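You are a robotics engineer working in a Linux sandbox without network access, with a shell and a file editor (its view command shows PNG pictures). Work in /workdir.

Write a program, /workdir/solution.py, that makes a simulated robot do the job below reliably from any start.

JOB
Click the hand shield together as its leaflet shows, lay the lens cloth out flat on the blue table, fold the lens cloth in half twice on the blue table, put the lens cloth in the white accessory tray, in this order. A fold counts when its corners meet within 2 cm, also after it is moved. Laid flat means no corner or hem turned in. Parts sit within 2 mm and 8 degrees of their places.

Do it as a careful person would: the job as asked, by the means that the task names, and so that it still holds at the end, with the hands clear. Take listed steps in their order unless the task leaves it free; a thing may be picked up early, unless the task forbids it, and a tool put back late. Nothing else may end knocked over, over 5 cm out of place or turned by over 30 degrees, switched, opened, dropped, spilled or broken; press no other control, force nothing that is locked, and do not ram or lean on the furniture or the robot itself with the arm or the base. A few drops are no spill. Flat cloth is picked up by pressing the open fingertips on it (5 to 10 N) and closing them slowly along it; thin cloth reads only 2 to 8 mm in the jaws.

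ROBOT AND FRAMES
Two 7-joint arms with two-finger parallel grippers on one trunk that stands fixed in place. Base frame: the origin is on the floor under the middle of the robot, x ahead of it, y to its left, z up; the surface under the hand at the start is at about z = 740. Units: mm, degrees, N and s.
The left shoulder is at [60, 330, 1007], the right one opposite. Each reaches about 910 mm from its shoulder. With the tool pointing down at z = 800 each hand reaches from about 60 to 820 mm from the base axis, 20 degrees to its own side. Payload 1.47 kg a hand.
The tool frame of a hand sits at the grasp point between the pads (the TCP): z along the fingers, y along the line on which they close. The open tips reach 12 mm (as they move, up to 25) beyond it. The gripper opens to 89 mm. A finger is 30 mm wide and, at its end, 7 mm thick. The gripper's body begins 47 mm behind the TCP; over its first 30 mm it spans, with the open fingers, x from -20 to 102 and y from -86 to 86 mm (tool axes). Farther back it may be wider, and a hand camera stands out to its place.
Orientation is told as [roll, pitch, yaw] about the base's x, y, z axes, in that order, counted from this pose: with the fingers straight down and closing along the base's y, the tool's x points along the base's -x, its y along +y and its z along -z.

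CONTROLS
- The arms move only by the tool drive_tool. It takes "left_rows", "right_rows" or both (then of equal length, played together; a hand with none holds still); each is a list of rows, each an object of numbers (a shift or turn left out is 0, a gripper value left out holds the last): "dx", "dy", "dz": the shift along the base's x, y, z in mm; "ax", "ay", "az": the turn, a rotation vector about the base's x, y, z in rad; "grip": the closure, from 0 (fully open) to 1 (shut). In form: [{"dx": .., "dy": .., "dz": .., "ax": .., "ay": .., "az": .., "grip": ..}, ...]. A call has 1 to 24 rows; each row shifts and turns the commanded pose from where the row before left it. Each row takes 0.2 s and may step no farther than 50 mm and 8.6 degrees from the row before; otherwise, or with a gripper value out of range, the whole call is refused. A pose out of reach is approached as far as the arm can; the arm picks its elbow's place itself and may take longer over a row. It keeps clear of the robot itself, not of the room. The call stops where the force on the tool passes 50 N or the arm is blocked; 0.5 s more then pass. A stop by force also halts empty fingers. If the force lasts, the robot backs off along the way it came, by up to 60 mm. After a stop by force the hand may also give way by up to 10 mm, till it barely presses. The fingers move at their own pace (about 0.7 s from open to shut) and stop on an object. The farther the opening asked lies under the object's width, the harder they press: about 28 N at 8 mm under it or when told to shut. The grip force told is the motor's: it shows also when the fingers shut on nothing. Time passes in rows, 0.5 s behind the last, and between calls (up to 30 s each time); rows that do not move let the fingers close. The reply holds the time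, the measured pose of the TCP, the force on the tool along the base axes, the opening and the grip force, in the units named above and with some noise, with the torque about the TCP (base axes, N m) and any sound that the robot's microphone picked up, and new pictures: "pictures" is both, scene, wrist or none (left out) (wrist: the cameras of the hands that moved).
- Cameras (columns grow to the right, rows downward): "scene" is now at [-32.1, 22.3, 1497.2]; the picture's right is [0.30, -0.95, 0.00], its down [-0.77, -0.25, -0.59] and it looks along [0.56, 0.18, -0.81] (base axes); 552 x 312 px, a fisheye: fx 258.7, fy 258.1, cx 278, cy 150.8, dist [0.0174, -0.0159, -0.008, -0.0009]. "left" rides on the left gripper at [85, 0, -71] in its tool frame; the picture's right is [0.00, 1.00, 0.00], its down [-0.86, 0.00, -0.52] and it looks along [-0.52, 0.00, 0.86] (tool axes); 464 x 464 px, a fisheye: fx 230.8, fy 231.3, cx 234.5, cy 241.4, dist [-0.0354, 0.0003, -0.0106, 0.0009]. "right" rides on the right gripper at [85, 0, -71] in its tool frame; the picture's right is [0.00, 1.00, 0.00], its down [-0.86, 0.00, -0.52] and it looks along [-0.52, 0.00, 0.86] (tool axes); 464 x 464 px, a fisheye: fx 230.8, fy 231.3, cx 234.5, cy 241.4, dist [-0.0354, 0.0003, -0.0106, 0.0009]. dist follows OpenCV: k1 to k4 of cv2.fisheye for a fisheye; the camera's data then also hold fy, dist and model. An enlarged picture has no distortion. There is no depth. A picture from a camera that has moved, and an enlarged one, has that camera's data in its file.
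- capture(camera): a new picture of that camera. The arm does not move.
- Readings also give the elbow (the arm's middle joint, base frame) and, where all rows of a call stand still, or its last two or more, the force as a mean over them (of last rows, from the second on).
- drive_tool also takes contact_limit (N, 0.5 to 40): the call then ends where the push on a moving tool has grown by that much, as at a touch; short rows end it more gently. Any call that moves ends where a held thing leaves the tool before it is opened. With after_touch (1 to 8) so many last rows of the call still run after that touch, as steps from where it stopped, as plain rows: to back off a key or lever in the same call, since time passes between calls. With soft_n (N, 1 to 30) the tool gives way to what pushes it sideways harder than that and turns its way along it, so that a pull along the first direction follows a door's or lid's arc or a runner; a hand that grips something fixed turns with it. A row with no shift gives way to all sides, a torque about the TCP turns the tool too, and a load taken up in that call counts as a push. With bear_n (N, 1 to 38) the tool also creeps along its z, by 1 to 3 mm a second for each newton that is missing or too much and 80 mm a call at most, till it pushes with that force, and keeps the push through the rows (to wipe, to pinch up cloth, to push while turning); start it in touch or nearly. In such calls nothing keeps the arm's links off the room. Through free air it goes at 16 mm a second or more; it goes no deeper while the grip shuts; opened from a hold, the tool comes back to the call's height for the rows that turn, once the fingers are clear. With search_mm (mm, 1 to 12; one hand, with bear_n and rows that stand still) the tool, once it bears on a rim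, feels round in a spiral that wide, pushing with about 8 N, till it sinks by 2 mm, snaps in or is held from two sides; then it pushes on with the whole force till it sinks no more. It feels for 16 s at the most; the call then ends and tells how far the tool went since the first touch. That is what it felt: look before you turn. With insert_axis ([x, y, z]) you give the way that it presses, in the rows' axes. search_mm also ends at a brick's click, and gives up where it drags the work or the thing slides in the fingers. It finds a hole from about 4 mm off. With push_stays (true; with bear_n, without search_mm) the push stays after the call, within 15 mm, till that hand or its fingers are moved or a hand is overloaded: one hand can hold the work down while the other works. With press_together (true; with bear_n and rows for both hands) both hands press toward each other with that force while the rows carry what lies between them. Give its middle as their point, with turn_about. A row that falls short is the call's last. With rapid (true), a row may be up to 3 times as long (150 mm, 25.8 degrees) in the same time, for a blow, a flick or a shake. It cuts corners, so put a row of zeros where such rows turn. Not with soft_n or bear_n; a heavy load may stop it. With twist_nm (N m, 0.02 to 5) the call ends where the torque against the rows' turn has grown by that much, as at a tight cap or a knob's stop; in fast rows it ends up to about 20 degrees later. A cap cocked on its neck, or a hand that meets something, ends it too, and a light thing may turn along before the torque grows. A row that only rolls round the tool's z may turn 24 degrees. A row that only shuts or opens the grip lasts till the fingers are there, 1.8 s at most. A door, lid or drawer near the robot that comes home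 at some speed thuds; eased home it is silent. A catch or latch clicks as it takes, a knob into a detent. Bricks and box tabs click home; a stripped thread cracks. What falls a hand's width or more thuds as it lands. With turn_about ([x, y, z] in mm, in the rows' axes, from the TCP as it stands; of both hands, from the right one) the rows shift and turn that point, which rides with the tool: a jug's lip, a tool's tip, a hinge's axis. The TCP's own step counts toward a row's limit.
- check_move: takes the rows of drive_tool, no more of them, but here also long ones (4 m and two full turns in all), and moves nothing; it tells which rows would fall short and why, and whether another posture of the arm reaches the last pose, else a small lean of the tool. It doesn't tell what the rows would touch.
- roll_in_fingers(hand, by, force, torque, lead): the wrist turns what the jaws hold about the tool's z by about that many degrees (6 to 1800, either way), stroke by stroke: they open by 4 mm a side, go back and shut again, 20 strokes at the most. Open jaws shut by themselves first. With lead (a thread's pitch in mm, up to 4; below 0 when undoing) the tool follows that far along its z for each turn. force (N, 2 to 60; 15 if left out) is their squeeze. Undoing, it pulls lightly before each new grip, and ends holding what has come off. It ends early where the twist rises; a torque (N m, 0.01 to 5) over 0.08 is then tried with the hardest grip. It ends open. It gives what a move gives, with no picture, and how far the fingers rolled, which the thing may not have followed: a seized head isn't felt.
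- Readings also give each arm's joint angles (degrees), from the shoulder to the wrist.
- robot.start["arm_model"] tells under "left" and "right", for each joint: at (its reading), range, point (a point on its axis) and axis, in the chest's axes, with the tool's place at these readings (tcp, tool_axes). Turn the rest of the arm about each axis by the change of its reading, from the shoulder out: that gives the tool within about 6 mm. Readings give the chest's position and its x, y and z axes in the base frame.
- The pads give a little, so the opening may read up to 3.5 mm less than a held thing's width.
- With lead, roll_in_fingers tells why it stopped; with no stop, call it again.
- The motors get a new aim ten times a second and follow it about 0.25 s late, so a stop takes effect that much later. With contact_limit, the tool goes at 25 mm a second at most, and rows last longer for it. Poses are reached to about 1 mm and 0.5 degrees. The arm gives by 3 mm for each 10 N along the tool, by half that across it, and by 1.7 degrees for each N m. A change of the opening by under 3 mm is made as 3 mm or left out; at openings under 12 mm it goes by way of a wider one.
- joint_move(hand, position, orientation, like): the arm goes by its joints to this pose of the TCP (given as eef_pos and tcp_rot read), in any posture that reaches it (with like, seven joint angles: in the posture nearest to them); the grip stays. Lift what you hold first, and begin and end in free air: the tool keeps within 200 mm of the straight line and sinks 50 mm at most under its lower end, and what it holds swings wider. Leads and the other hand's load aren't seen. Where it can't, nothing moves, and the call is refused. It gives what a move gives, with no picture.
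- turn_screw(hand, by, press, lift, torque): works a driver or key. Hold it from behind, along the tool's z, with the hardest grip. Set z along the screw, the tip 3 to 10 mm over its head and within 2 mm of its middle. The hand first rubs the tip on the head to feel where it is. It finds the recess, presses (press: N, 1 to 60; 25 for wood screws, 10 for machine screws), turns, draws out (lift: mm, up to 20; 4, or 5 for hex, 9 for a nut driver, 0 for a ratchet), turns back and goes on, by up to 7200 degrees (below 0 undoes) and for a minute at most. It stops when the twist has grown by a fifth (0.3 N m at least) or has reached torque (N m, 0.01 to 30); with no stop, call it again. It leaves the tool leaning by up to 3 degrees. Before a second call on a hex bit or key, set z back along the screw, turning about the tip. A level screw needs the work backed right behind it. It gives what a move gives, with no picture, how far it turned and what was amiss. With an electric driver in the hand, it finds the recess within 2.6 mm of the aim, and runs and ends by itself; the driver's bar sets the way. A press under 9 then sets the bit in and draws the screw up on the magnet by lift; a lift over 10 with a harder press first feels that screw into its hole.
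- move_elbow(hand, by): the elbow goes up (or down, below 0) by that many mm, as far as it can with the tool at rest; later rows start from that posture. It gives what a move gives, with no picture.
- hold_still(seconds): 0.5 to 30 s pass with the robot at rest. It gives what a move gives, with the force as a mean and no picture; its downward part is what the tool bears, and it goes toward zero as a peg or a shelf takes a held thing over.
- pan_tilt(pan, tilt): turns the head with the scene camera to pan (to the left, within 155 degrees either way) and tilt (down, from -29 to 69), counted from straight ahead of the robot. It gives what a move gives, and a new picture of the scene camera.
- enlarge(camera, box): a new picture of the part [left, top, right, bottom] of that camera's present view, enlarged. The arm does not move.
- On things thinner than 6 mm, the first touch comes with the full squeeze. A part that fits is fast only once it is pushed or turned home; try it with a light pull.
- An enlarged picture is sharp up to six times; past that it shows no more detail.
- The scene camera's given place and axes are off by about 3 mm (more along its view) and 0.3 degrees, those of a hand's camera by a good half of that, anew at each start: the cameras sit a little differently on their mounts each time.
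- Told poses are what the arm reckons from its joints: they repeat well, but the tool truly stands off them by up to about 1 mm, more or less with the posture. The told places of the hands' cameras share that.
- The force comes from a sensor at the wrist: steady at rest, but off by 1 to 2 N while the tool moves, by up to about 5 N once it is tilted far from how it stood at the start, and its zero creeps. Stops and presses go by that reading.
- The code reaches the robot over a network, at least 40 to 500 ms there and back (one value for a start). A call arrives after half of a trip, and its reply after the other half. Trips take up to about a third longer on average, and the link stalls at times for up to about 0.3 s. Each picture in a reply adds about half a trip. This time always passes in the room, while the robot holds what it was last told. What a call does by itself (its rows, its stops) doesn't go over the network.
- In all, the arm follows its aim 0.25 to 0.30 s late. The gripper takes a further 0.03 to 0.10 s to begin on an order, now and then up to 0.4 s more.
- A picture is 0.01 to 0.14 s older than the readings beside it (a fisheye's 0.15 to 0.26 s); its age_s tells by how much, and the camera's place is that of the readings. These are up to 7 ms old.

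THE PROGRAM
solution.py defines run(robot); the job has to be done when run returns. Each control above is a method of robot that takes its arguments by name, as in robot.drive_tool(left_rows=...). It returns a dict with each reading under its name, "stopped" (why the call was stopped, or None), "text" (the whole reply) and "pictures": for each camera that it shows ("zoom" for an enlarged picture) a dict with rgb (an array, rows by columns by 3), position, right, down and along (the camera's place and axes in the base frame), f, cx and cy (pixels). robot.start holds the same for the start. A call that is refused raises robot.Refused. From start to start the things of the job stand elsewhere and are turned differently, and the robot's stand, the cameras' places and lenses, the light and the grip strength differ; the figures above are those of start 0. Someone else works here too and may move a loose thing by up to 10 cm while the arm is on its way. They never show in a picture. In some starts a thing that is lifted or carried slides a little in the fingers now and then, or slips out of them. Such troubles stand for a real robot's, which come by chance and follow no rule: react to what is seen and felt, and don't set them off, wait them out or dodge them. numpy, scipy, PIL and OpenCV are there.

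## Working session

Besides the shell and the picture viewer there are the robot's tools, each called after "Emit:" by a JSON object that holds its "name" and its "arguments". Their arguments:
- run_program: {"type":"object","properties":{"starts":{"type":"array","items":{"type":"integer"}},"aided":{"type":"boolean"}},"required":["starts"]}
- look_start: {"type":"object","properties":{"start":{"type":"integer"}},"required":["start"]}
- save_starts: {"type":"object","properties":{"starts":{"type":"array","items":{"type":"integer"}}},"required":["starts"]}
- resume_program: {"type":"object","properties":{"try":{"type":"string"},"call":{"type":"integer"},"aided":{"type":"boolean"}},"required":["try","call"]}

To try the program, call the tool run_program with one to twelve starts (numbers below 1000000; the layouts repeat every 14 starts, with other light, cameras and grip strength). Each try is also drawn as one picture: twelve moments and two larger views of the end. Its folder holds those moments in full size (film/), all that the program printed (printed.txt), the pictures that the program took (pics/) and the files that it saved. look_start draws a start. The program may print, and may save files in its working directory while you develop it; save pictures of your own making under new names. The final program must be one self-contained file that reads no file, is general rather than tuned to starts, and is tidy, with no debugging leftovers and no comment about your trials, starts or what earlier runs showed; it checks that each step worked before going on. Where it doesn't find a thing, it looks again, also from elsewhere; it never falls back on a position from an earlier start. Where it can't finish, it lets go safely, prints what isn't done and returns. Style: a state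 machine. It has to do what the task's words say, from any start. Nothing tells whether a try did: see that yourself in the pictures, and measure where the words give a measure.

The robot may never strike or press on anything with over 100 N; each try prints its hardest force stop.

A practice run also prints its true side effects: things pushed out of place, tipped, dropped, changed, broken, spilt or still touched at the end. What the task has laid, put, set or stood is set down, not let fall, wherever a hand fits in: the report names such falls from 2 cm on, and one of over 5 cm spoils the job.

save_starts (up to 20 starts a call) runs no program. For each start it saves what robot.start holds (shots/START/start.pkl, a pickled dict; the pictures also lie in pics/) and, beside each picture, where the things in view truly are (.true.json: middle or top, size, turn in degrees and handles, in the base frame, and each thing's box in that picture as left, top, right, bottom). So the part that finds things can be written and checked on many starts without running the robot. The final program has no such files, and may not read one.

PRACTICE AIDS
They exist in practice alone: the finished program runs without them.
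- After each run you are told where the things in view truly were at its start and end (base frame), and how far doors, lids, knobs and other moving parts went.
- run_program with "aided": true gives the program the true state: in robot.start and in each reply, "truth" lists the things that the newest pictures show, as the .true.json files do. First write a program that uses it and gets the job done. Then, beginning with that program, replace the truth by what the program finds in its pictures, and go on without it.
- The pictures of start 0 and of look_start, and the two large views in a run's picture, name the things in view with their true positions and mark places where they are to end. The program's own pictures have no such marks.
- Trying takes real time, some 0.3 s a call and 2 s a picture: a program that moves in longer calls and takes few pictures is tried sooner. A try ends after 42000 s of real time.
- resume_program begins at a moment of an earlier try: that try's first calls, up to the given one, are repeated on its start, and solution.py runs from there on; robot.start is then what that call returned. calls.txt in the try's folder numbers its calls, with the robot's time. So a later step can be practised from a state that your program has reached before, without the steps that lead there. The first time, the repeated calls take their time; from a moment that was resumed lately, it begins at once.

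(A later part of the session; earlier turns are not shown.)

```bash
cd /workdir/dev; cat core.py
```

```text
import math
from collections import Counter
from contextlib import suppress
from enum import Enum

import cv2
import numpy as np
from scipy import interpolate, ndimage, optimize
from scipy.spatial.transform import Rotation

DOWN = np.diag([-1.0, 1.0, -1.0])
UP = np.array([0.0, 0.0, 1.0])
CAMERA_IN_TOOL = np.array([85.0, 0.0, -71.0])
STILL = [{}, {}]
TABLE = 740.0


class Trouble(Exception):
    """A step did not work."""


class Slip(Trouble):
    """What a hand held has left it."""


# ---------------------------------------------------------------- geometry

def unit(v):
    v = np.asarray(v, float)
    return v / max(np.linalg.norm(v), 1e-9)


def length(v):
    return float(np.linalg.norm(v))


def at(xy, z):
    return np.array([xy[0], xy[1], z], float)


def heading(degrees):
    return np.array([math.cos(math.radians(degrees)), math.sin(math.radians(degrees))])


def bearing(v):
    return math.degrees(math.atan2(v[1], v[0]))


def wrap(degrees, period=360.0):
    return (degrees + period / 2) % period - period / 2


def turn(axis, degrees):
    return Rotation.from_rotvec(unit(axis) * math.radians(degrees)).as_matrix()


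def rotvec(matrix):
    return Rotation.from_matrix(matrix).as_rotvec()


def tool(yaw, lean=0.0, toward=0.0):
    """Fingers down, turned by yaw, then leant so that they point toward a bearing."""
    return turn(at(heading(toward - 90), 0), lean) @ turn(UP, yaw) @ DOWN


def frame(along, closing):
    """The tool's axes from the way the fingers point and the line on which they close."""
    z = unit(along)
    y = unit(closing - z * np.dot(closing, z))
    return np.column_stack([np.cross(y, z), y, z])


def angles_of(axes):
    return [float(a) for a in Rotation.from_matrix(axes @ DOWN.T).as_euler("xyz", degrees=True)]


def grip_for(opening):
    return float(np.clip(1 - opening / 88.8, 0, 1))


class Pose:
    """Where a thing is: its origin and its axes."""

    def __init__(self, origin, axes=np.eye(3)):
        self.origin, self.axes = np.array(origin, float), axes

    @property
    def yaw(self):
        return bearing(self.axes[:, 0])

    @property
    def tilt(self):
        return math.degrees(math.acos(np.clip(self.axes[2, 2], -1, 1)))

    def __call__(self, points):
        return self.origin + np.asarray(points, float) @ self.axes.T

    def __matmul__(self, other):
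        return Pose(self(other.origin), self.axes @ other.axes)

    def inverse(self):
        return Pose(-self.origin @ self.axes, self.axes.T)

    def nudged(self, by):
        """Shifted (mm) and turned (degrees) along its own axes."""
        return self @ Pose(by[:3], Rotation.from_rotvec(by[3:], degrees=True).as_matrix())


def level(xy, z, yaw):
    return Pose(at(xy, z), turn(UP, yaw))


# ---------------------------------------------------------------- cameras

def project(pic, points):
    d = np.asarray(points, float) - pic["position"]
    x, y, z = d @ pic["right"], d @ pic["down"], d @ pic["along"]
    if pic.get("model") == "fisheye":
        r = np.maximum(np.hypot(x, y), 1e-9)
        t = np.arctan2(r, z)
        s = t * np.polyval(np.r_[pic["dist"][::-1], 1], t * t) / r
    else:
        s = 1 / np.maximum(z, 1e-6)
    return np.stack([pic["cx"] + pic["f"] * x * s, pic["cy"] + pic.get("fy", pic["f"]) * y * s], -1)


def rays(pic, pixels):
    pixels = np.asarray(pixels, float)
    x = (pixels[..., 0] - pic["cx"]) / pic["f"]
    y = (pixels[..., 1] - pic["cy"]) / pic.get("fy", pic["f"])
    z = np.ones_like(x)
    if pic.get("model") == "fisheye":
        r = np.maximum(np.hypot(x, y), 1e-9)
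        t = r.copy()
        for _ in range(8):
            t = r / np.polyval(np.r_[pic["dist"][::-1], 1], np.minimum(t, 1.5) ** 2)
        x, y, z = x * np.sin(t) / r, y * np.sin(t) / r, np.cos(t)
    d = x[..., None] * pic["right"] + y[..., None] * pic["down"] + z[..., None] * pic["along"]
    return d / np.linalg.norm(d, axis=-1, keepdims=True)


def on_plane(pic, pixels, z):
    d = rays(pic, pixels)
    return pic["position"] + d * ((z - pic["position"][2]) / d[..., 2])[..., None]


def mounted(pic, hand):
    """A hand camera's data with the tool at this pose."""
    return dict(pic, position=hand(CAMERA_IN_TOOL), right=hand.axes[:, 1],
                down=hand.axes @ [-0.856, 0, -0.517], along=hand.axes @ [-0.517, 0, 0.856])


def box_round(pic, points):
    """The part of the picture that holds these points."""
    pixels = project(pic, points)
    height, width = pic["rgb"].shape[:2]
    low = np.clip(pixels.min(0), 0, [width - 20, height - 20])
    high = np.clip(pixels.max(0), low + 20, [width, height])
    return [int(low[0]), int(low[1]), int(high[0]), int(high[1])]


def square(centre, half, z):
    return np.array([[centre[0] + a * half, centre[1] + b * half, z] for a in (-1, 0, 1) for b in (-1, 0, 1)])


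class Plan:
    """A picture redrawn on a level plane as seen from above: rows run along x, columns along y."""

    def __init__(self, pic, centre, half, z, step=1.0):
        self.pic, self.z, self.step = pic, z, step
        half = np.broadcast_to(half, 2)
        self.origin = np.asarray(centre[:2], float) - half
        i, j = np.mgrid[:int(2 * half[0] / step) + 1, :int(2 * half[1] / step) + 1]
        self.x, self.y = self.origin[0] + i * step, self.origin[1] + j * step
        pixels = project(pic, np.dstack([self.x, self.y, np.full(i.shape, z)])).astype(np.float32)
        height, width = pic["rgb"].shape[:2]
        self.seen = (pixels >= 0).all(2) & (pixels[..., 0] <= width - 1) & (pixels[..., 1] <= height - 1)
        self.rgb = cv2.remap(np.ascontiguousarray(pic["rgb"]), pixels[..., 0], pixels[..., 1], cv2.INTER_LINEAR)

    def place(self, cells):
        """Base x, y of (column, row) cells."""
        return self.origin + np.asarray(cells, float)[..., ::-1] * self.step

    def cell(self, xy):
        return ((np.asarray(xy, float)[..., :2] - self.origin) / self.step)[..., ::-1]


# ---------------------------------------------------------------- arms

class Kinematics:
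    """The arm's own model: where the tool is for given joints, and the reverse."""

    def __init__(self, model, chest, chest_axes):
        axes = np.array(chest_axes, float).T
        self.zero = np.radians(model["at"])
        self.limits = np.radians(model["range"])
        self.points = np.array(model["point"]) @ axes.T + chest
        self.axes = np.array([unit(axes @ a) for a in model["axis"]])
        self.tcp = axes @ model["tcp"] + chest
        self.tool = axes @ np.array(model["tool_axes"]).T
        self.shoulder = self.points[0]

    def forward(self, joints):
        spin, shift = np.eye(3), np.zeros(3)
        points, axes = [], []
        turns = Rotation.from_rotvec(self.axes * (joints - self.zero)[:, None]).as_matrix()
        for point, axis, step in zip(self.points, self.axes, turns):
            points.append(spin @ point + shift)
            axes.append(spin @ axis)
            shift = shift + spin @ (point - step @ point)
            spin = spin @ step
        return spin @ self.tcp + shift, spin @ self.tool, np.array(points), np.array(axes)

    def solve(self, position, axes, seed):
        """Joints near the seed that reach the pose, or None."""
        joints = np.array(seed, float)
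        for _ in range(60):
            p, r, points, joint_axes = self.forward(joints)
            error = np.r_[(position - p) / 300, rotvec(axes @ r.T)]
            if length(error) < 1e-3:
                return joints
            jacobian = np.vstack([np.cross(joint_axes, p - points).T / 300, joint_axes.T])
            step = jacobian.T @ np.linalg.solve(jacobian @ jacobian.T + 2e-3 * np.eye(6), error)
            joints = joints + step * min(1, 0.4 / max(np.abs(step).max(), 1e-9))
        return None

    def margin(self, joints):
        """Degrees left to the nearest joint limit or to the stretched elbow."""
        room = np.minimum(joints - self.limits[:, 0], self.limits[:, 1] - joints)
        return float(min(np.degrees(room).min(), np.degrees(joints[3]) - 22))

    def posture(self, position, axes):
        """Elbow-up joints for the pose, or None."""
        reach = position - self.shoulder
        first = math.radians(bearing(reach)) * self.axes[0][2]
        best = None
        for last in (-2.0, 0.0, 2.0):
            joints = self.solve(position, axes, [first, 0.3, 0, 1.7, 0, 1.2, last])
            if joints is not None:
                joints[6] = wrap(joints[6], 2 * math.pi)
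                cost = abs(joints[2]) + abs(joints[4])
                if self.margin(joints) > 0 and (best is None or cost < best[0]):
                    best = cost, joints
        return None if best is None else best[1]

    def ease(self, hand):
        """The margin of the joints with the tool at this pose."""
        joints = self.posture(hand.origin, hand.axes)
        return -1.0 if joints is None else self.margin(joints)


class Arm:
    """One arm with its camera. It keeps track of the commanded pose, from which drive_tool's rows count."""

    def __init__(self, rig, name):
        start = rig.robot.start
        self.rig, self.name, self.side = rig, name, 1 if name == "left" else -1
        self.model = Kinematics(start["arm_model"][name], np.array(start["chest position"]), start["chest axes"])
        self.lens, self.eye = None, CAMERA_IN_TOOL
        self.sync()

    def reading(self, key):
        return self.rig.last[f"{self.name}_{key}"]

    @property
    def position(self):
        return np.array(self.reading("eef_pos"), float)

    @property
    def axes(self):
        return Rotation.from_euler("xyz", self.reading("tcp_rot"), degrees=True).as_matrix() @ DOWN

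    @property
    def pose(self):
        return Pose(self.position, self.axes)

    @property
    def joints(self):
        return np.radians(self.reading("joint angles"))

    @property
    def opening(self):
        return float(self.reading("grip_width"))

    @property
    def force(self):
        return np.array(self.reading("wrist_force"), float)

    @property
    def torque(self):
        return 1000 * np.array(self.reading("torque"), float)

    def holds(self, width):
        return abs(self.opening - width) < 4.5 and self.reading("grasp_force") > 6

    @property
    def loaded(self):
        return self.opening > 15 and self.reading("grasp_force") > 6

    def sync(self):
        self.aim, self.aim_axes = self.position, self.axes

    def rows(self, position=None, axes=None, opening=None, speed=240.0, count=None):
        """Rows for a straight move from the commanded pose, which is moved on to its end."""
        position = self.aim if position is None else np.asarray(position, float)
        axes = self.aim_axes if axes is None else axes
        shift, spin = position - self.aim, rotvec(axes @ self.aim_axes.T)
        count = count or max(1, math.ceil(length(shift) / (0.2 * speed)), math.ceil(length(spin) / 0.145))
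        row = dict(zip(("dx", "dy", "dz", "ax", "ay", "az"), map(float, np.r_[shift, spin] / count)))
        if opening is not None:
            row["grip"] = grip_for(opening)
        self.aim, self.aim_axes = position.copy(), axes
        return [dict(row) for _ in range(count)]

    def drive(self, rows, **options):
        return self.rig.drive({self: rows}, **options)

    def move(self, position=None, axes=None, opening=None, speed=240.0, **options):
        return self.drive(self.rows(position, axes, opening, speed), **options)

    def home_in(self, goal):
        """Correct the command until the readings show the goal, along the tool's x."""
        for _ in range(3):
            way = goal.axes[:, 0]
            miss = (goal.origin - self.position) @ way
            if abs(miss) < 0.6:
                return
            self.drive(self.rows(self.aim + 0.7 * miss * way) + STILL)

    def feel(self, position, limit=4.0):
        """Move slowly; tells whether the tool touched something on the way."""
        return bool(self.move(position, speed=25, contact_limit=limit)["stopped"])

    def travel(self, position, axes, opening=None):
        """Go through free air to a pose, by the joints where a straight move would wind up the wrist."""
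        position = np.asarray(position, float)
        goal = self.model.posture(position, axes)
        if goal is None:
            raise Trouble(f"the {self.name} hand does not reach {np.round(position)}")
        if np.abs(goal - self.joints)[[2, 4]].max() > 1.2 or not self.passable(position, axes):
            self.move(at(self.aim, max(self.aim[2], 910)))
            self.aim, self.aim_axes = at(position, max(position[2], 910)), axes
            self.rig.call([self], "joint_move", hand=self.name, position=self.aim.tolist(),
                          orientation=angles_of(axes), like=np.degrees(goal).tolist())
            self.sync()
        self.drive(self.rows(position, axes, opening) + STILL)

    def passable(self, position, axes):
        """Whether the joints keep off their limits on the straight way to a pose."""
        joints, spin = self.joints, rotvec(axes @ self.aim_axes.T)
        count = max(1, math.ceil(length(position - self.aim) / 120), math.ceil(length(spin) / 0.5))
        for s in np.arange(1, count + 1) / count:
            joints = self.model.solve(self.aim + s * (position - self.aim),
                                      Rotation.from_rotvec(s * spin).as_matrix() @ self.aim_axes, joints)
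            if joints is None or self.model.margin(joints) < 3:
                return False
        return True

    def park(self):
        self.travel([330, 480 * self.side, 1020], tool(180))

    def look(self, points=None):
        """A picture of the hand's camera, enlarged round the points if there are any."""
        if points is None:
            pic = self.rig.capture(self.name)
        else:
            pic = self.rig.enlarge(self.name, box_round(mounted(self.lens, self.pose), points))
        return dict(pic, position=self.pose(self.eye))


class Rig:
    """The robot with its two arms and its latest readings."""

    def __init__(self, robot):
        self.robot, self.last, self.snapped = robot, robot.start, False
        self.arms = self.left, self.right = Arm(self, "left"), Arm(self, "right")

    def note(self, reply):
        self.last = {**self.last, **reply}
        self.snapped |= "snap" in reply["text"]
        return reply

    def call(self, arms, control, **arguments):
        """Use a control that moves these arms."""
        try:
            return self.note(getattr(self.robot, control)(**arguments))
        except self.robot.Refused as refusal:
            for arm in arms:
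                arm.sync()
            raise Trouble(str(refusal)) from refusal

    def drive(self, plan, **options):
        """Play rows for one or both arms. Any stop but an expected touch is a Trouble."""
        count = max(len(rows) for rows in plan.values())
        plan = {arm: rows + [{}] * (count - len(rows)) for arm, rows in plan.items()}
        for first in range(0, count, 24):
            part = {f"{arm.name}_rows": rows[first:first + 24] for arm, rows in plan.items()}
            reply = self.call(plan, "drive_tool", **part, **options)
            if reply["stopped"]:
                break
        for arm in plan:
            if reply["stopped"] or "bear_n" in options or length(arm.aim - arm.position) > 12 + length(arm.force):
                arm.sync()
        if reply["stopped"] and not ("contact_limit" in options and "changed by" in reply["stopped"]):
            raise (Slip if "left the tool" in reply["stopped"] else Trouble)(reply["stopped"])
        return reply

    def capture(self, camera):
        return self.robot.capture(camera=camera)["pictures"][camera]

    def enlarge(self, camera, box):
        return self.robot.enlarge(camera=camera, box=box)["pictures"]["zoom"]
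```

```bash
cd /workdir/dev; cat cloth0.py tray.py
```

```text
# ---------------------------------------------------------------- seeing the cloth

SIDE = 293.0


def yellow(rgb):
    r, g, b = shades(rgb)
    return (g - b > 0.16 * g + 4) & (g > 0.7 * r) & (r > 0.95 * g) & ((g - b > 0.36 * g) | (r > 245))


def across(way):
    """A quarter turn to the right."""
    return np.array([way[1], -way[0]])


class Shape:
    """The cloth's outline in a plan."""

    def __init__(self, plan, allowed=True, glare=6.0):
        self.plan = plan
        r, g, b = shades(plan.rgb)
        sure = biggest(ndimage.binary_opening(yellow(plan.rgb) & plan.seen & allowed, iterations=2))
        pale = (((r - b > 4) & (g > 0.7 * r)) | (np.minimum(r, g) > 248)) & plan.seen & allowed
        self.mask = ndimage.binary_fill_holes(ndimage.binary_dilation(sure, iterations=int(glare / plan.step), mask=pale | sure))
        self.area = self.mask.sum() * plan.step ** 2
        if self.area < 200:
            raise Trouble("the cloth is not in view")
        contours = cv2.findContours(self.mask.astype(np.uint8), cv2.RETR_EXTERNAL, cv2.CHAIN_APPROX_NONE)[0]
        self.outline = plan.place(max(contours, key=len)[:, 0])
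        self.middle = self.centre_of(self.mask)

    def centre_of(self, mask):
        return np.array([self.plan.x[mask].mean(), self.plan.y[mask].mean()])

    def within(self, point, radius):
        return self.mask & (np.hypot(self.plan.x - point[0], self.plan.y - point[1]) < radius)

    def extreme(self, way, near=(0, 0), radius=np.inf):
        """The point of the outline that lies farthest along a way."""
        distance = np.linalg.norm(self.outline - near, axis=1)
        points = self.outline[distance <= max(radius, distance.min() + 10)]
        return points[np.argmax(points @ way)]

    def inward(self, tip):
        return unit(self.centre_of(self.within(tip, 45)) - tip)

    def gap(self, point):
        """How far a point lies outside the cloth."""
        return max(0.0, -cv2.pointPolygonTest(self.outline.astype(np.float32), tuple(map(float, point)), True))

    def rectangle(self):
        """The corners of the rectangle on which the sides lie: near right, near left, far left, far right."""
        slant = wrap(cv2.minAreaRect(self.outline.astype(np.float32))[2], 90)
        for _ in range(3):
            axes = np.array([heading(slant), heading(slant + 90)])
            local = (self.outline - self.middle) @ axes.T
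            ends, turns, weights = np.zeros((2, 2)), [], []
            for k, j in np.ndindex(2, 2):
                along, out = local[:, 1 - k], local[:, k]
                side = (np.abs(along) < 0.7 * np.abs(along).max()) & ((2 * j - 1) * out > 0.5 * ((2 * j - 1) * out).max())
                if side.sum() < 10:
                    raise Trouble("the cloth has no four sides")
                ends[k, j] = np.median(out[side])
                turns.append(np.polyfit(along[side], out[side], 1)[0] * (2 * k - 1))
                weights.append(float(side.sum()) ** 2)
            slant += math.degrees(np.average(turns, weights=weights))
        return np.array([self.middle + [ends[0, i], ends[1, j]] @ axes for i, j in ((0, 0), (0, 1), (1, 1), (1, 0))])

    def misfit(self, corners):
        """How far the cloth stays short of a rectangle's corners and sides, and how far it sticks out of it."""
        sides = [self.gap(a + s * (b - a)) for a, b in zip(corners, np.roll(corners, 1, 0)) for s in np.linspace(0.15, 0.85, 12)]
        out = -min(cv2.pointPolygonTest(corners.astype(np.float32), tuple(map(float, p)), True) for p in self.outline[::3])
        return max(self.gap(corner) for corner in corners), max(sides), out

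    def foothold(self, target, opening, yaw, lean, allowed):
        """The place nearest to the target at which the low edges of both fingertips stand on the cloth."""
        plan = self.plan
        reach = int((opening / 2 + 16) / plan.step)
        grid = np.moveaxis(np.mgrid[-reach:reach + 1, -reach:reach + 1], 0, 2) * plan.step
        ahead, aside = grid @ heading(yaw - 180) * np.sign(lean), grid @ heading(yaw + 90)
        cost = np.where(self.mask & allowed, np.hypot(plan.x - target[0], plan.y - target[1]), np.inf)
        for finger in (aside - opening / 2, -aside - opening / 2):
            sole = ((ahead >= -2) & (ahead <= 6) & (finger >= -2) & (finger <= 7)).astype(np.float32)
            cover = cv2.filter2D(self.mask.astype(np.float32), -1, sole / sole.sum(), borderType=cv2.BORDER_CONSTANT)
            cost += 90 * np.maximum(0.92 - cover, 0)
        cell = np.unravel_index(cost.argmin(), cost.shape)
        if np.isinf(cost[cell]):
            raise Trouble("the fingertips find no room on the cloth")
        return np.array([plan.x[cell], plan.y[cell]])


def measures(corners):
    """A rectangle's depth, width and slant."""
    return length(corners[3] - corners[0]), length(corners[1] - corners[0]), bearing(corners[3] - corners[0])


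def hems(pic, point, outward):
    """Where the outer hem of two layers passes a point, and how far inside it the upper hem shows as a bright line."""
    outs, asides = np.arange(-40, 20, 0.2), np.arange(-16, 17.0)
    spots = at(point, TABLE + 1.5) + outs[:, None, None] * at(outward, 0) + asides[:, None] * at(across(outward), 0)
    r, _, b = (shade.reshape(spots.shape[:2]) for shade in colours(pic, spots.reshape(-1, 3)))
    fall = -ndimage.gaussian_filter1d(r - b, 2, axis=0, order=1)
    if np.median(fall.max(0)) < 3:
        raise Trouble("the hem is not where it was")
    slope, outer = np.polyfit(asides, ndimage.median_filter(outs[fall.argmax(0)], 7), 1)
    ridges = ndimage.gaussian_filter1d(b, 1, axis=0) - ndimage.gaussian_filter1d(b, 4, axis=0)
    insets, slopes = np.arange(2, 20, 0.2), slope + np.arange(-0.2, 0.2, 0.01)
    rows = (outer - insets[:, None, None] + slopes[:, None] * asides - outs[0]) / 0.2
    scores = np.percentile(ndimage.map_coordinates(ridges, np.broadcast_arrays(rows, asides - asides[0]), order=1), 25, axis=2).max(1)
    clear = scores.max() > 0.6 * np.percentile(np.abs(ridges[outs < outer - 3]), 85)
    return point + outer * outward, float(insets[scores.argmax()]) if clear else 0.0


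# ---------------------------------------------------------------- handling cloth

TIP = 25.0
WRIST_REACH = 622.0


def stance(tip, yaw, lean=0.0, toward=0.0):
    """How a hand stands: the middle of its fingertips, its yaw, and its lean as a vector."""
    return np.r_[tip, yaw, lean * heading(toward)]


def shifted(place, dx=0.0, dy=0.0, dz=0.0):
    return place + [dx, dy, dz, 0, 0, 0]


def axes_at(place):
    return tool(place[3], length(place[4:]), bearing(place[4:]))


def azimuth(arm, point):
    return bearing(np.asarray(point[:2]) - arm.model.shoulder[:2])


def wrist_distance(arm, tip, along):
    flange = tip - 272 * along - arm.model.shoulder
    return length(flange - 76 * unit(flange - along * (flange @ along)))


def pose_at(arm, place):
    """The tool's position and axes for a stance, leant outward as far as the reach asks for."""
    best = None
    for extra in range(70):
        axes = axes_at(place + np.r_[0, 0, 0, 0, extra * heading(azimuth(arm, place))])
        distance = wrist_distance(arm, place[:3], axes[:, 2])
        if best is None or distance < best[0] - 0.3:
            best = distance, axes
        if distance <= WRIST_REACH:
            break
    return place[:3] - TIP * best[1][:, 2], best[1]


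def tip_of(arm):
    return arm.aim + TIP * arm.aim_axes[:, 2]


def stance_from(tip, axes, yaw):
    """The stance with these axes, its yaw told within half a turn of this one."""
    lean, toward = math.degrees(math.acos(min(1, -axes[2, 2]))), bearing(axes[:, 2])
    upright = turn(at(heading(toward - 90), 0), -lean) @ axes[:, 0]
    return stance(tip, yaw + wrap(bearing(upright) + 180 - yaw), lean, toward)


def stance_of(arm, yaw=230.0):
    return stance_from(tip_of(arm), arm.aim_axes, yaw)


def footing(arm, contact, yaw, lean):
    """The stance in which the low edge of the fingertips stands on the contact. A positive lean raises the camera."""
    def leant(by):
        return stance(at(contact, TABLE) + 14 * np.sign(by) * tool(yaw, by, yaw - 180)[:, 0], yaw, by, yaw - 180)

    while 0 < lean < 48 and wrist_distance(arm, leant(lean)[:3], axes_at(leant(lean))[:, 2]) > WRIST_REACH - 1:
        lean += 1
    return leant(lean)


def follow(paths, speed=220.0, opening=None, **options):
    """Take each hand through its stances, the hands in step."""
    plan = {arm: [] for arm in paths}
    last = {arm: stance_of(arm, path[0][3]) for arm, path in paths.items()}
    for goals in zip(*paths.values()):
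        legs = {arm: goal - last[arm] for arm, goal in zip(paths, goals)}
        count = max(math.ceil(max(length(leg[:3]) / (0.2 * speed), length(leg[3:]) / 7.8, 1)) for leg in legs.values())
        for share in np.arange(1, count + 1) / count:
            poses = {arm: pose_at(arm, last[arm] + share * leg) for arm, leg in legs.items()}
            parts = max(math.ceil(max(length(position - arm.aim) / 49.5, length(rotvec(axes @ arm.aim_axes.T)) / 0.148, 1))
                        for arm, (position, axes) in poses.items())
            for arm, pose in poses.items():
                plan[arm] += arm.rows(*pose, opening, count=parts)
        last = dict(zip(paths, goals))
    return next(iter(paths)).rig.drive(plan, **options)


def poised(place, opening, height=4.0):
    """The stance that holds the opened fingertips so high over their place; they shorten as they open."""
    short = TIP - np.interp(opening, [0, 28, 51, 63, 75, 88], [24.7, 25.2, 22.9, 20.6, 17.6, 12.6])
    return shifted(place, *(short * axes_at(place)[:, 2] + height * UP))


def press(arms, force, rows=3 * [{}]):
    """Bear down on the table while the rows play."""
    arms[0].rig.drive({arm: rows for arm in arms}, bear_n=force, insert_axis=[0, 0, -1])


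def reaches(arm, point):
    """Whether the hand can stand on a point of the table."""
    place = footing(arm, point, 180 + azimuth(arm, point), 47)
    return wrist_distance(arm, place[:3], axes_at(place)[:, 2]) <= WRIST_REACH + 3


def has_cloth(arm):
    return 0.25 < arm.opening < 20 and arm.reading("grasp_force") > 1


def settle(places, opening):
    """Bring the opened fingertips down to just over their places."""
    follow({arm: [poised(place, opening, 28), poised(place, opening)] for arm, place in places.items()}, opening=opening)


def pinch(places, opening):
    """Press the open fingertips on the cloth, close them along it and lift a little: the hands that have got too little."""
    arms = list(places)
    settle(places, opening)
    press(arms, 8)
    with suppress(Slip):
        arms[0].rig.drive({arm: [{"grip": 1.0}, {}] for arm in arms})
        arms[0].rig.drive({arm: arm.rows(arm.aim + 12 * UP, count=2) for arm in arms})
    for arm in arms:
        arm.sync()
    return [arm for arm in arms if arm.opening < 1.2]


def rub(arm, place, opening, shift, spin=0.0):
    """Press lightly on the cloth with open fingers, and move what they stand on."""
    follow({arm: [shifted(place, dz=60)]}, opening=opening)
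    settle({arm: place}, opening)
    press([arm], 3)
    press([arm], 3, arm.rows(arm.aim + at(shift, 0), turn(UP, spin) @ arm.aim_axes, speed=90 if length(shift) > 20 else 25) + STILL[:1])
    arm.move(arm.aim + 35 * UP)


def let_go(arms, opening=26.0):
    """Open a little, draw the fingers off along themselves and rise."""
    arms[0].rig.drive({arm: arm.rows(opening=opening) + [{}] + arm.rows(arm.aim - 30 * arm.aim_axes[:, 2], speed=80)
                       + arm.rows(arm.aim + 40 * UP) for arm in arms})


def look_over(arm, point, height):
    """Hold the hand's camera high over a point."""
    for lean in (6, 12, 20, 28, 36):
        axes = tool(180, lean, 0)
        position = at(point, TABLE + height) - axes @ CAMERA_IN_TOOL + [0.7 * height * math.tan(math.radians(8 - lean)), 0, 0]
        if wrist_distance(arm, position + TIP * axes[:, 2], axes[:, 2]) <= WRIST_REACH:
            break
    arm.travel(position, axes)
    return arm.look()


# ---------------------------------------------------------------- the tray and the free part of the table

def unblue(rgb):
    r, _, b = shades(rgb)
    return np.minimum(r - b, 0)


def blue(rgb):
    r, g, b = shades(rgb)
    return (b > 1.25 * r + 4) & (b > g)


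def white(rgb):
    high, low = shades(rgb).max(0), shades(rgb).min(0)
    return (high - low < 0.17 * high) & (high > 90)


TRAY = Model("white tray", unblue, [slab(220, 220, 0, 30)])


class Zone:
    """The free part of the table: u counts from its front edge, v from the left edge of the board."""

    def __init__(self, arm, shell):
        guess = shell.mean(0)[:2] + [-234, 114]
        for offset in ((140, 170), (110, 110), (150, 240)):
            plan = Plan(look_over(arm, guess + offset, 350), guess + [130, 120], 250, TABLE, 2.0)
            free = biggest(ndimage.binary_opening((blue(plan.rgb) | yellow(plan.rgb)) & plan.seen, iterations=2))
            if free.sum() * plan.step ** 2 > 70000:
                front = np.median(plan.x[free.argmax(0), 0][free.sum(0) > 100])
                beside = free.any(1) & (np.abs(plan.x[:, 0] - front - 200) < 140)
                edge_y = np.percentile(plan.y[0, free.argmax(1)][beside], 60)
                self.origin = np.array([front, max(edge_y, shell[:, 1].max() + 6)]) - plan.step / 2
                if length(self.origin - guess) < 130:
                    return
        raise Trouble("the free part of the table is not in sight")

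    def __call__(self, u, v, height=None):
        return self.origin + [u, v] if height is None else at(self.origin + [u, v], TABLE + height)


class Tray:
    """The tray stands close to the cloth, so it is slid aside by its rim while the cloth is spread."""

    def __init__(self, rig, zone):
        self.arm, self.zone = rig.left, zone
        self.home = self.pose = None
        self.aside = level(zone(130, 512), TABLE, 0)

    def find(self):
        """Measure where the tray stands, and give the picture."""
        guess = self.zone(190, 440) if self.pose is None else self.pose.origin[:2]
        for offset in ((0, -40), (-40, 40), (20, -130)):
            pic = look_over(self.arm, guess + offset, 330)
            plan = Plan(pic, self.zone(230, 450), (228, 260), TABLE + 22, 2.0)
            off_leaflet = (plan.x < self.zone(375, 0)[0]) | (plan.y > self.zone(0, 330)[1])
            mask = biggest(ndimage.binary_opening(white(plan.rgb) & plan.seen & off_leaflet))
            if hull(mask).sum() * plan.step ** 2 > 30000:
                corners = oblong(plan, mask)
                rough = level(corners.mean(0), TABLE, wrap(bearing(corners[1] - corners[0]), 90))
                pose, share = TRAY.fit(pic, rough, reaches=(14, 7, 4, 3))
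                if share > 0.6:
                    self.pose = pose
                    return pic
        raise Trouble("the tray is not in sight")

    def stands_at(self, goal):
        return length(self.pose.origin - goal.origin) < 12 and abs(wrap(self.pose.yaw - goal.yaw, 90)) < 7

    def slide_to(self, goal):
        """Take the tray by its right rim and slide it until it is seen to stand at the goal."""
        arm = self.arm
        for _ in range(4):
            self.find()
            if self.stands_at(goal):
                self.home = self.home or self.pose
                return
            grasp, release = (Pose(pose([0, -107.5, 38]), tool(pose.yaw + 180)) for pose in (self.pose, goal))
            arm.travel(grasp.origin + 90 * UP, grasp.axes, 36)
            arm.move(grasp.origin + 32 * UP)
            if not arm.feel(grasp.origin, 6.0):
                arm.move(opening=0)
            if 1.5 < arm.opening < 15:
                self.home = self.home or self.pose
                arm.move(release.origin, release.axes, speed=120)
                self.pose = goal
            arm.drive(arm.rows(opening=30) + arm.rows(arm.aim + 85 * UP))
        raise Trouble("the tray does not slide to its place")

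    def distance(self, points):
        """How far points lie outside the tray's rim, or inside it if below zero."""
        return np.abs((points - self.pose.origin[:2]) @ self.pose.axes[:2, :2]).max(-1) - TRAY.size[0] / 2
```

```bash
cd /workdir/dev; cat cloth.py
```

```text
# ---------------------------------------------------------------- the lens cloth

class Cloth:
    """Spreading the lens cloth, folding it and drawing it into the tray."""

    def __init__(self, rig, zone, tray):
        self.rig, self.zone, self.tray, self.left, self.right = rig, zone, tray, rig.left, rig.right
        self.outward = azimuth(self.right, zone(60, 60))
        self.shape = self.corners = None

    # ---- looking

    def clear_right(self):
        """Take the right hand out of the picture and out of the left arm's way."""
        now, zone = stance_of(self.right), self.zone
        if now[1] > zone(0, -200)[1] or now[2] < TABLE + 200:
            follow({self.right: [shifted(now, dy=-25, dz=max(0, TABLE + 115 - now[2])),
                                 stance(zone(10, -150, 150), now[3], 15, 90), stance(zone(10, -230, 250), 225)]})

    def survey(self):
        """Find the cloth's outline from high up, and the rectangle that it fills, if there is one."""
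        for u, v in ((170, 195), (130, 420), (120, 60)):
            plan = Plan(look_over(self.left, self.zone(u, v), 350), self.zone(u, v), 235, TABLE + 2)
            with suppress(Trouble):
                self.shape = Shape(plan, (plan.y > self.zone(0, -25)[1]) & (plan.x > self.zone(-25, 0)[0]))
                if self.shape.area > 5000:
                    break
        else:
            raise Trouble("the cloth is not in sight")
        self.corners = None
        with suppress(Trouble):
            corners = self.shape.rectangle()
            if abs(self.shape.area / np.prod(measures(corners)[:2]) - 1) < 0.13:
                self.corners = corners

    def see(self, arm, point, half):
        """The cloth round a point, as this hand's camera shows it from nearby."""
        arm.drive(STILL[:1])
        close = half < 80
        plan = Plan(arm.look(square(point, half, TABLE) if close else None), point, half + 10, TABLE + 2, 0.5 if close else 1.0)
        return Shape(plan, plan.y > self.zone(0, 3)[1], 20 if close else 6)

    def fills(self, depths, widths, slack):
        """Whether the cloth fills a rectangle with sides in these ranges."""
        if self.corners is None:
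            return False
        depth, width, _ = measures(self.corners)
        return depths[0] <= depth <= depths[1] and widths[0] <= width <= widths[1] and max(self.shape.misfit(self.corners)) <= slack

    @property
    def overhangs(self):
        return self.shape.outline[:, 0].min() < self.zone(2, 0)[0]

    @property
    def spread_out(self):
        return self.shape.area > 0.55 * SIDE ** 2 and self.fills((170, 320), (225, 320), 50)

    @property
    def flat(self):
        return self.fills((282, 305), (282, 305), 9) and not self.overhangs

    @property
    def halved(self):
        return self.fills((283, 315), (135, 168), 18)

    @property
    def quartered(self):
        return self.fills((135, 172), (135, 172), 22)

    @property
    def side_turned_in(self):
        return not self.fills((225, 320), (282, 305), 14)

    @property
    def placed(self):
        """Whether the spread cloth lies where both hands can work on it."""
        corners = self.corners
        grasp = (corners[0] + corners[3]) / 2 + [0, 14] if self.flat else corners[0] + 16
        return (not self.overhangs and reaches(self.right, grasp) and abs(measures(corners)[2]) < 18
                and (corners > self.zone(0, 12)).all() and (corners < self.zone(350, 385)).all())

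    @property
    def stowed(self):
        pic = self.tray.find()
        self.shape = Shape(Plan(pic, self.tray.pose.origin, 200, TABLE + 8), glare=2)
        self.corners = self.shape.rectangle()
        return self.quartered and self.tray.distance(self.shape.outline).max() < 0

    # ---- holding

    @property
    def span(self):
        return length(tip_of(self.left) - tip_of(self.right))

    def check_hold(self, arms):
        if not all(map(has_cloth, arms)):
            raise Slip("the cloth has slipped from the fingers")

    def both(self, pairs, speed=220.0):
        """Take the right and the left hand through pairs of stances."""
        follow({self.right: [pair[0] for pair in pairs], self.left: [pair[1] for pair in pairs]}, speed)

    def lifted(self, by):
        return [shifted(stance_of(arm), dz=by) for arm in (self.right, self.left)]

    def foothold(self, arm, shape, target, opening, yaw, lean):
        """The stance for a pinch near a target, with the fingers clear of the front edge, the board and the tray."""
        places = np.dstack([shape.plan.x, shape.plan.y])
        room = (places > self.zone(4, 12) + (opening / 2 + 8) * np.abs(heading(yaw + 90))).all(2)
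        room &= np.abs(self.tray.distance(places)) > opening / 2 + 18
        return footing(arm, shape.foothold(target, opening, yaw, lean, room), yaw, lean)

    def take_corners(self, goals):
        """Pinch corners after a closer look. Goals tell for each hand the corner, the way into the cloth, its yaw and its lean."""
        for opening in (45, 50, 56):
            follow({arm: [shifted(footing(arm, tip + 25 * inward, yaw, lean), dz=95)] for arm, (tip, inward, yaw, lean) in goals.items()},
                   opening=opening)
            places = {}
            for arm, (tip, inward, yaw, lean) in goals.items():
                shape = self.see(arm, tip + 15 * inward, 60)
                tip = shape.extreme(-inward, tip, 40)
                places[arm], goals[arm] = self.foothold(arm, shape, tip, opening, yaw, lean), (tip, shape.inward(tip), yaw, lean)
            goals = {arm: goals[arm] for arm in pinch(places, opening)}
            if not goals:
                return
        raise Trouble("the fingers have not caught the corner")

    def corner(self, way):
        """The outline's corner toward a bearing, and the way into the cloth from there."""
        tip = self.shape.extreme(heading(way))
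        return tip, self.shape.inward(tip)

    def set_down(self):
        """Bring what the hands hold over the table, let go of it and take the right hand away."""
        held = {arm: stance_of(arm) for arm in self.rig.arms if has_cloth(arm)}
        if held:
            ahead = max(0, self.zone(270, 0)[0] - max(place[0] for place in held.values()))
            follow({arm: [shifted(place, dz=max(0, TABLE + 50 - place[2])), shifted(place, ahead, dz=TABLE + 48 - place[2])]
                    for arm, place in held.items()}, 170)
        low = [arm for arm in self.rig.arms if tip_of(arm)[2] < TABLE + 80]
        if low:
            let_go(low, 45)
        self.clear_right()

    # ---- spreading

    def pair(self, u, v, height, span, lean, yaws=(0, 180)):
        """The stances of the two hands with a hem between them along the front edge."""
        return (stance(self.zone(u, v, height), 180 + self.outward + yaws[0], lean, self.outward),
                stance(self.zone(u, v + span, height), yaws[1]))

    def stretch(self):
        """Move the left hand away from the right until the hem between them is taut."""
        left = self.left
        self.check_hold(self.rig.arms)
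        taut = left.move(left.aim + [0, max(262 - self.span, 1), 0], speed=60, contact_limit=3.0)["stopped"]
        return self.span - (6 if taut else 0)

    def comb(self, taut=True, yaws=(0, 180), far=290):
        """Hang the cloth beyond the front edge and draw it over that edge, which opens what is turned in."""
        span = np.clip(self.span - 8, 175, 255)
        self.both([self.pair(20, 55, 290, span, 42, yaws), self.pair(-48, 55, 285, span, 45, yaws)])
        span = self.stretch() if taut else span
        self.both([self.pair(*step, span, lean, yaws) for *step, lean in ((-48, 50, 100, 42), (0, 45, 58, 30), (far, 40, 48, 25))], 170)
        self.check_hold(self.rig.arms)
        return span

    def trail(self, way):
        """Lift the cloth by a point toward this bearing and draw it over the front edge, so that a corner comes last."""
        left, zone, tip = self.left, self.zone, self.shape.extreme(heading(way))
        if self.shape.area > 0.3 * SIDE ** 2:  # held at a corner, it would hang with two corners together
            tip = self.shape.extreme(heading(way - 75), tip, 85)
        place = self.foothold(left, self.shape, tip, 44, 180, 8)
        follow({left: [shifted(place, dz=110)]}, opening=44)
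        if pinch({left: place}, 44):
            raise Trouble("the fingers have not caught the cloth")
        follow({left: [shifted(place, dz=220)] + [stance(zone(*step), 180) for step in (
            (0, 70, 400), (-60, 30, 380), (-60, 25, 140), (0, 25, 60), (195, 90, 60))]})
        self.check_hold([left])

    def take_tail(self):
        """Draw the trailing cloth on until its last corner lies on the table, and take that with the right hand."""
        left, right, zone = self.left, self.right, self.zone
        follow({right: [stance(zone(*step), 180 + self.outward, 35, self.outward) for step in ((-10, -100, 150), (0, 15, 115))]}, opening=45)
        for _ in range(7):
            shape = self.see(right, zone(80, 95), 120)
            tip = shape.outline[np.argmax(np.linalg.norm(shape.outline - tip_of(left)[:2], axis=1))]
            short = shape.outline[:, 0].min() < zone(14, 0)[0]
            if not short and tip[1] > zone(0, 30)[1]:
                break
            step = at(28 * heading(25 if short else 70), 36 if short else 0)
            follow({left: [shifted(stance_of(left), *step)]}, 120)
        self.check_hold([left])
        if length(at(tip, TABLE) - tip_of(left)) < 215 or not reaches(right, tip + 18 * shape.inward(tip)):
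            raise Trouble("no corner trails within reach")
        self.take_corners({right: (tip, shape.inward(tip), 180 + self.outward, 25)})

    def take_next_corner(self):
        """Comb the cloth out, and change the left hand over to the corner that then trails."""
        self.both([self.lifted(50)])
        self.comb(taut=False)
        let_go([self.left], 45)
        self.survey()
        tip, inward = self.corner(-165)
        if length(tip - tip_of(self.right)[:2]) < 190:
            raise Trouble("the cloth is still doubled")
        self.take_corners({self.left: (tip, inward, 180 + np.clip(bearing(inward), -60, 45), 12)})

    def spread(self):
        """Comb the cloth out from two neighbouring corners and leave it on the table."""
        self.both([self.lifted(50)])
        self.comb()
        self.set_down()

    def lay_back(self):
        """Lift the cloth by its near corners, lay it toward the robot and let them hang over the front edge."""
        slant, yaws = measures(self.corners)[2], (0, 135)
        self.take_corners({self.right: (*self.corner(slant - 135), 180 + self.outward, 20), self.left: (*self.corner(slant + 135), 135, 12)})
        span = self.span - 4
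        self.both([self.lifted(40)])
        if self.combing:
            span = self.comb(yaws=yaws, far=240)
            self.both([self.pair(250, 48, 315, span, 25, yaws)])
        else:
            self.both([self.pair(150, 48, 220, span, 25, yaws), self.pair(235, 48, 315, span, 25, yaws)])
            span = self.stretch()
        self.both([self.pair(275, 48, 315, span, 25, yaws)])
        self.both([self.pair(*step, span, lean, yaws) for *step, lean in ((220, 48, 280, 25), (0, 52, 58, 33), (-48, 52, 14, 38))], 150)
        self.rig.drive({arm: arm.rows(opening=45) + STILL[:1] + arm.rows(arm.aim + [-8, 0, 90]) for arm in self.rig.arms})
        self.clear_right()

    def turn_round(self):
        """Lift the cloth by its right side and comb it out from there, which turns it by a quarter."""
        slant = measures(self.corners)[2]
        self.take_corners({self.right: (*self.corner(slant - 135), 170 + self.outward, 20), self.left: (*self.corner(slant - 45), 135, 12)})
        span = self.span - 12
        right = stance(self.zone(30, 50, 250), 190 + self.outward, 40, self.outward)
        self.both([self.lifted(120), (right, stance(right[:3] + at(span * heading(45), 0), 180))])
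        self.comb(yaws=(15, 225), far=285)
        self.set_down()

    def slide(self):
        """Slide the spread cloth to the middle of the zone, drawing it on the line that also turns it straight."""
        depth, width, slant = measures(self.corners)
        axes, centre = np.array([heading(slant), heading(slant + 90)]), self.corners.mean(0)
        hidden = max(0, SIDE - depth) if self.overhangs else 0
        shift = self.zone(22 + depth / 2 + hidden, 36 + width / 2) - centre
        moment = -math.radians(slant) * (0.38 * SIDE) ** 2
        if length(shift) < abs(moment) / 190:
            shift = abs(moment) / 190 * unit(shift + [10, 0])
        line = centre + np.clip(moment / length(shift), -95, 95) * across(unit(shift)) + np.arange(200.0)[:, None] * unit(shift)
        beyond = np.maximum(np.abs((line - centre) @ axes.T) - [depth / 2 - 28, width / 2 - 50], 0).sum(1)
        contact = line[np.flatnonzero(beyond <= beyond.min())[-1]]
        contact = np.maximum(contact, self.zone(22, 60))
        rub(self.left, stance(at(contact, TABLE), 180 + slant), 70, shift + math.radians(slant) * across(contact - centre), -slant)

    # ---- folding

    def crease(self, grip, u, v, height, way=90.0, pitch=90.0, roll=0.0):
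        """The stances of the two hands that hold a crease from this point of the zone along a bearing."""
        span, pitches = grip
        return [stance_from(at(self.zone(u, v) + far * heading(way), TABLE + height + 14 * math.sin(math.radians(abs(lean)))),
                            turn(at(heading(way), 0), roll) @ tool(way + 180, lean, way), way + 180)
                for far, lean in ((0, min(pitch, pitches[0])), (span, pitches[1]))]

    def hang(self, way, v):
        """Lift the crease and draw the two halves over the front edge. Tells the hands' distance and their leans."""
        held = self.lifted(0)
        grip = length(held[1][:2] - held[0][:2]), [place[4:] @ heading(way) for place in held]
        self.both([self.lifted(135), self.crease(grip, 60, v, 160), self.crease(grip, -48, v, 155)], 140)
        self.check_hold(self.rig.arms)
        self.both([self.crease(grip, -48, v, 85), self.crease(grip, 15, v, 68)], 110)
        return grip

    def middle_line(self):
        """The middles of the cloth's right and left sides."""
        return (self.corners[0] + self.corners[3]) / 2, (self.corners[1] + self.corners[2]) / 2

    def fold_once(self):
        """Lift the cloth by both ends of its middle line, lay the halves on each other and swing them round to the board."""
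        right, left = self.right, self.left
        a, b = self.middle_line()
        line, way = unit(b - a), bearing(b - a)
        early = -5 * across(line)  # the near half comes on top and gains on the other as it is laid
        places = {right: footing(right, a + early + 14 * line, way + 180, 30), left: footing(left, b + early - 8 * line, way + 180, -12)}
        follow({arm: [shifted(place, dz=110)] for arm, place in places.items()})
        if pinch(places, 50):
            raise Trouble("the fingers have not caught the cloth")
        grip = self.hang(way, 95)
        self.both([self.crease(grip, *step) for step in (
            (55, 95, 45, 84), (70, 95, 28, 70), (72, 95, 20, 55, 40), (68, 90, 16, 42, 36, 10),
            (60, 80, 14, 30, 30, 18), (50, 60, 12, 17, 20, 22), (42, 34, 10, 7, 12, 22))], 130)
        let_go(self.rig.arms)
        self.clear_right()

    def bare_lower_hem(self, hem, line):
        """The fingers catch only what they stand on: nudge the upper layer until a few mm of the lower one show."""
        left, yaw = self.left, bearing(line) + 180
        for nudges in range(4):
            follow({left: [shifted(footing(left, hem, yaw, 3), dz=30)]}, opening=50)
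            left.drive(STILL[:1])
            hem, bare = hems(left.look(square(hem, 30, TABLE)), hem, line)
            if 4 <= bare <= 11 or nudges == 3:
                return hem
            rub(left, footing(left, hem - (max(bare, 3) + 7) * line, yaw, -12), 50, (bare - 7) * line)

    def fold_again(self):
        """The same with the strip, which is laid straight ahead."""
        right, left = self.right, self.left
        a, b = self.middle_line()
        line, way = unit(b - a), bearing(b - a)
        place = footing(right, a + max(28, self.zone(0, 60)[1] - a[1]) * line, way + 180, 47)
        follow({right: [shifted(place, dz=110)], left: [shifted(footing(left, b, way + 180, 3), dz=130)]}, opening=50)
        hem = self.bare_lower_hem(b, line)
        if pinch({right: place, left: footing(left, hem - 4 * line, way + 180, -12)}, 48):
            raise Trouble("the fingers have not caught the cloth")
        grip = self.hang(way, 55)
        self.both([self.crease(grip, 130, 55, 26), self.crease(grip, 178, 55, 11)], 110)
        let_go(self.rig.arms)
        self.clear_right()

    def stow(self):
        """Draw the folded cloth by its closed corner, which ties all layers, round to the tray and in along its diagonal."""
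        left, zone, tray = self.left, self.zone, self.tray.pose
        way = bearing(self.corners[3] - self.corners[1])
        place = footing(left, self.corners[3] - 27 * heading(way), way + 180, -6)
        left.travel(*pose_at(left, shifted(place, dz=90)))
        if pinch({left: place}, 46):
            raise Trouble("the fingers have not caught the cloth")
        entry = heading(tray.yaw + 135)
        start, end = place[:2], tray.origin[:2] + 58 * entry
        knots = np.array([start, start + 95 * heading(way + 50), zone(305, 150), zone(305, 290), end - 250 * entry, end])
        points = interpolate.BSpline([0, 0, 0, 0, 0.35, 0.6, 1, 1, 1, 1], knots, 3)(np.linspace(0, 1, 33))
        path = []
        for before, point in zip(points, points[1:]):
            way += math.degrees(length(point - before) / 121 * math.sin(math.radians(bearing(point - before) - way)))
            height = np.interp(length(point - end), [0, 110, 190, 260, 330], [18, 36, 50, 50, 24])
            path.append(stance(at(point, TABLE + height), way + 180, 6, way + 180))
        follow({left: path}, 160)
        self.check_hold([left])
        press([left], 3, [{}, {}, {"grip": grip_for(50)}, {}])
        left.move(left.aim + 80 * UP)
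```

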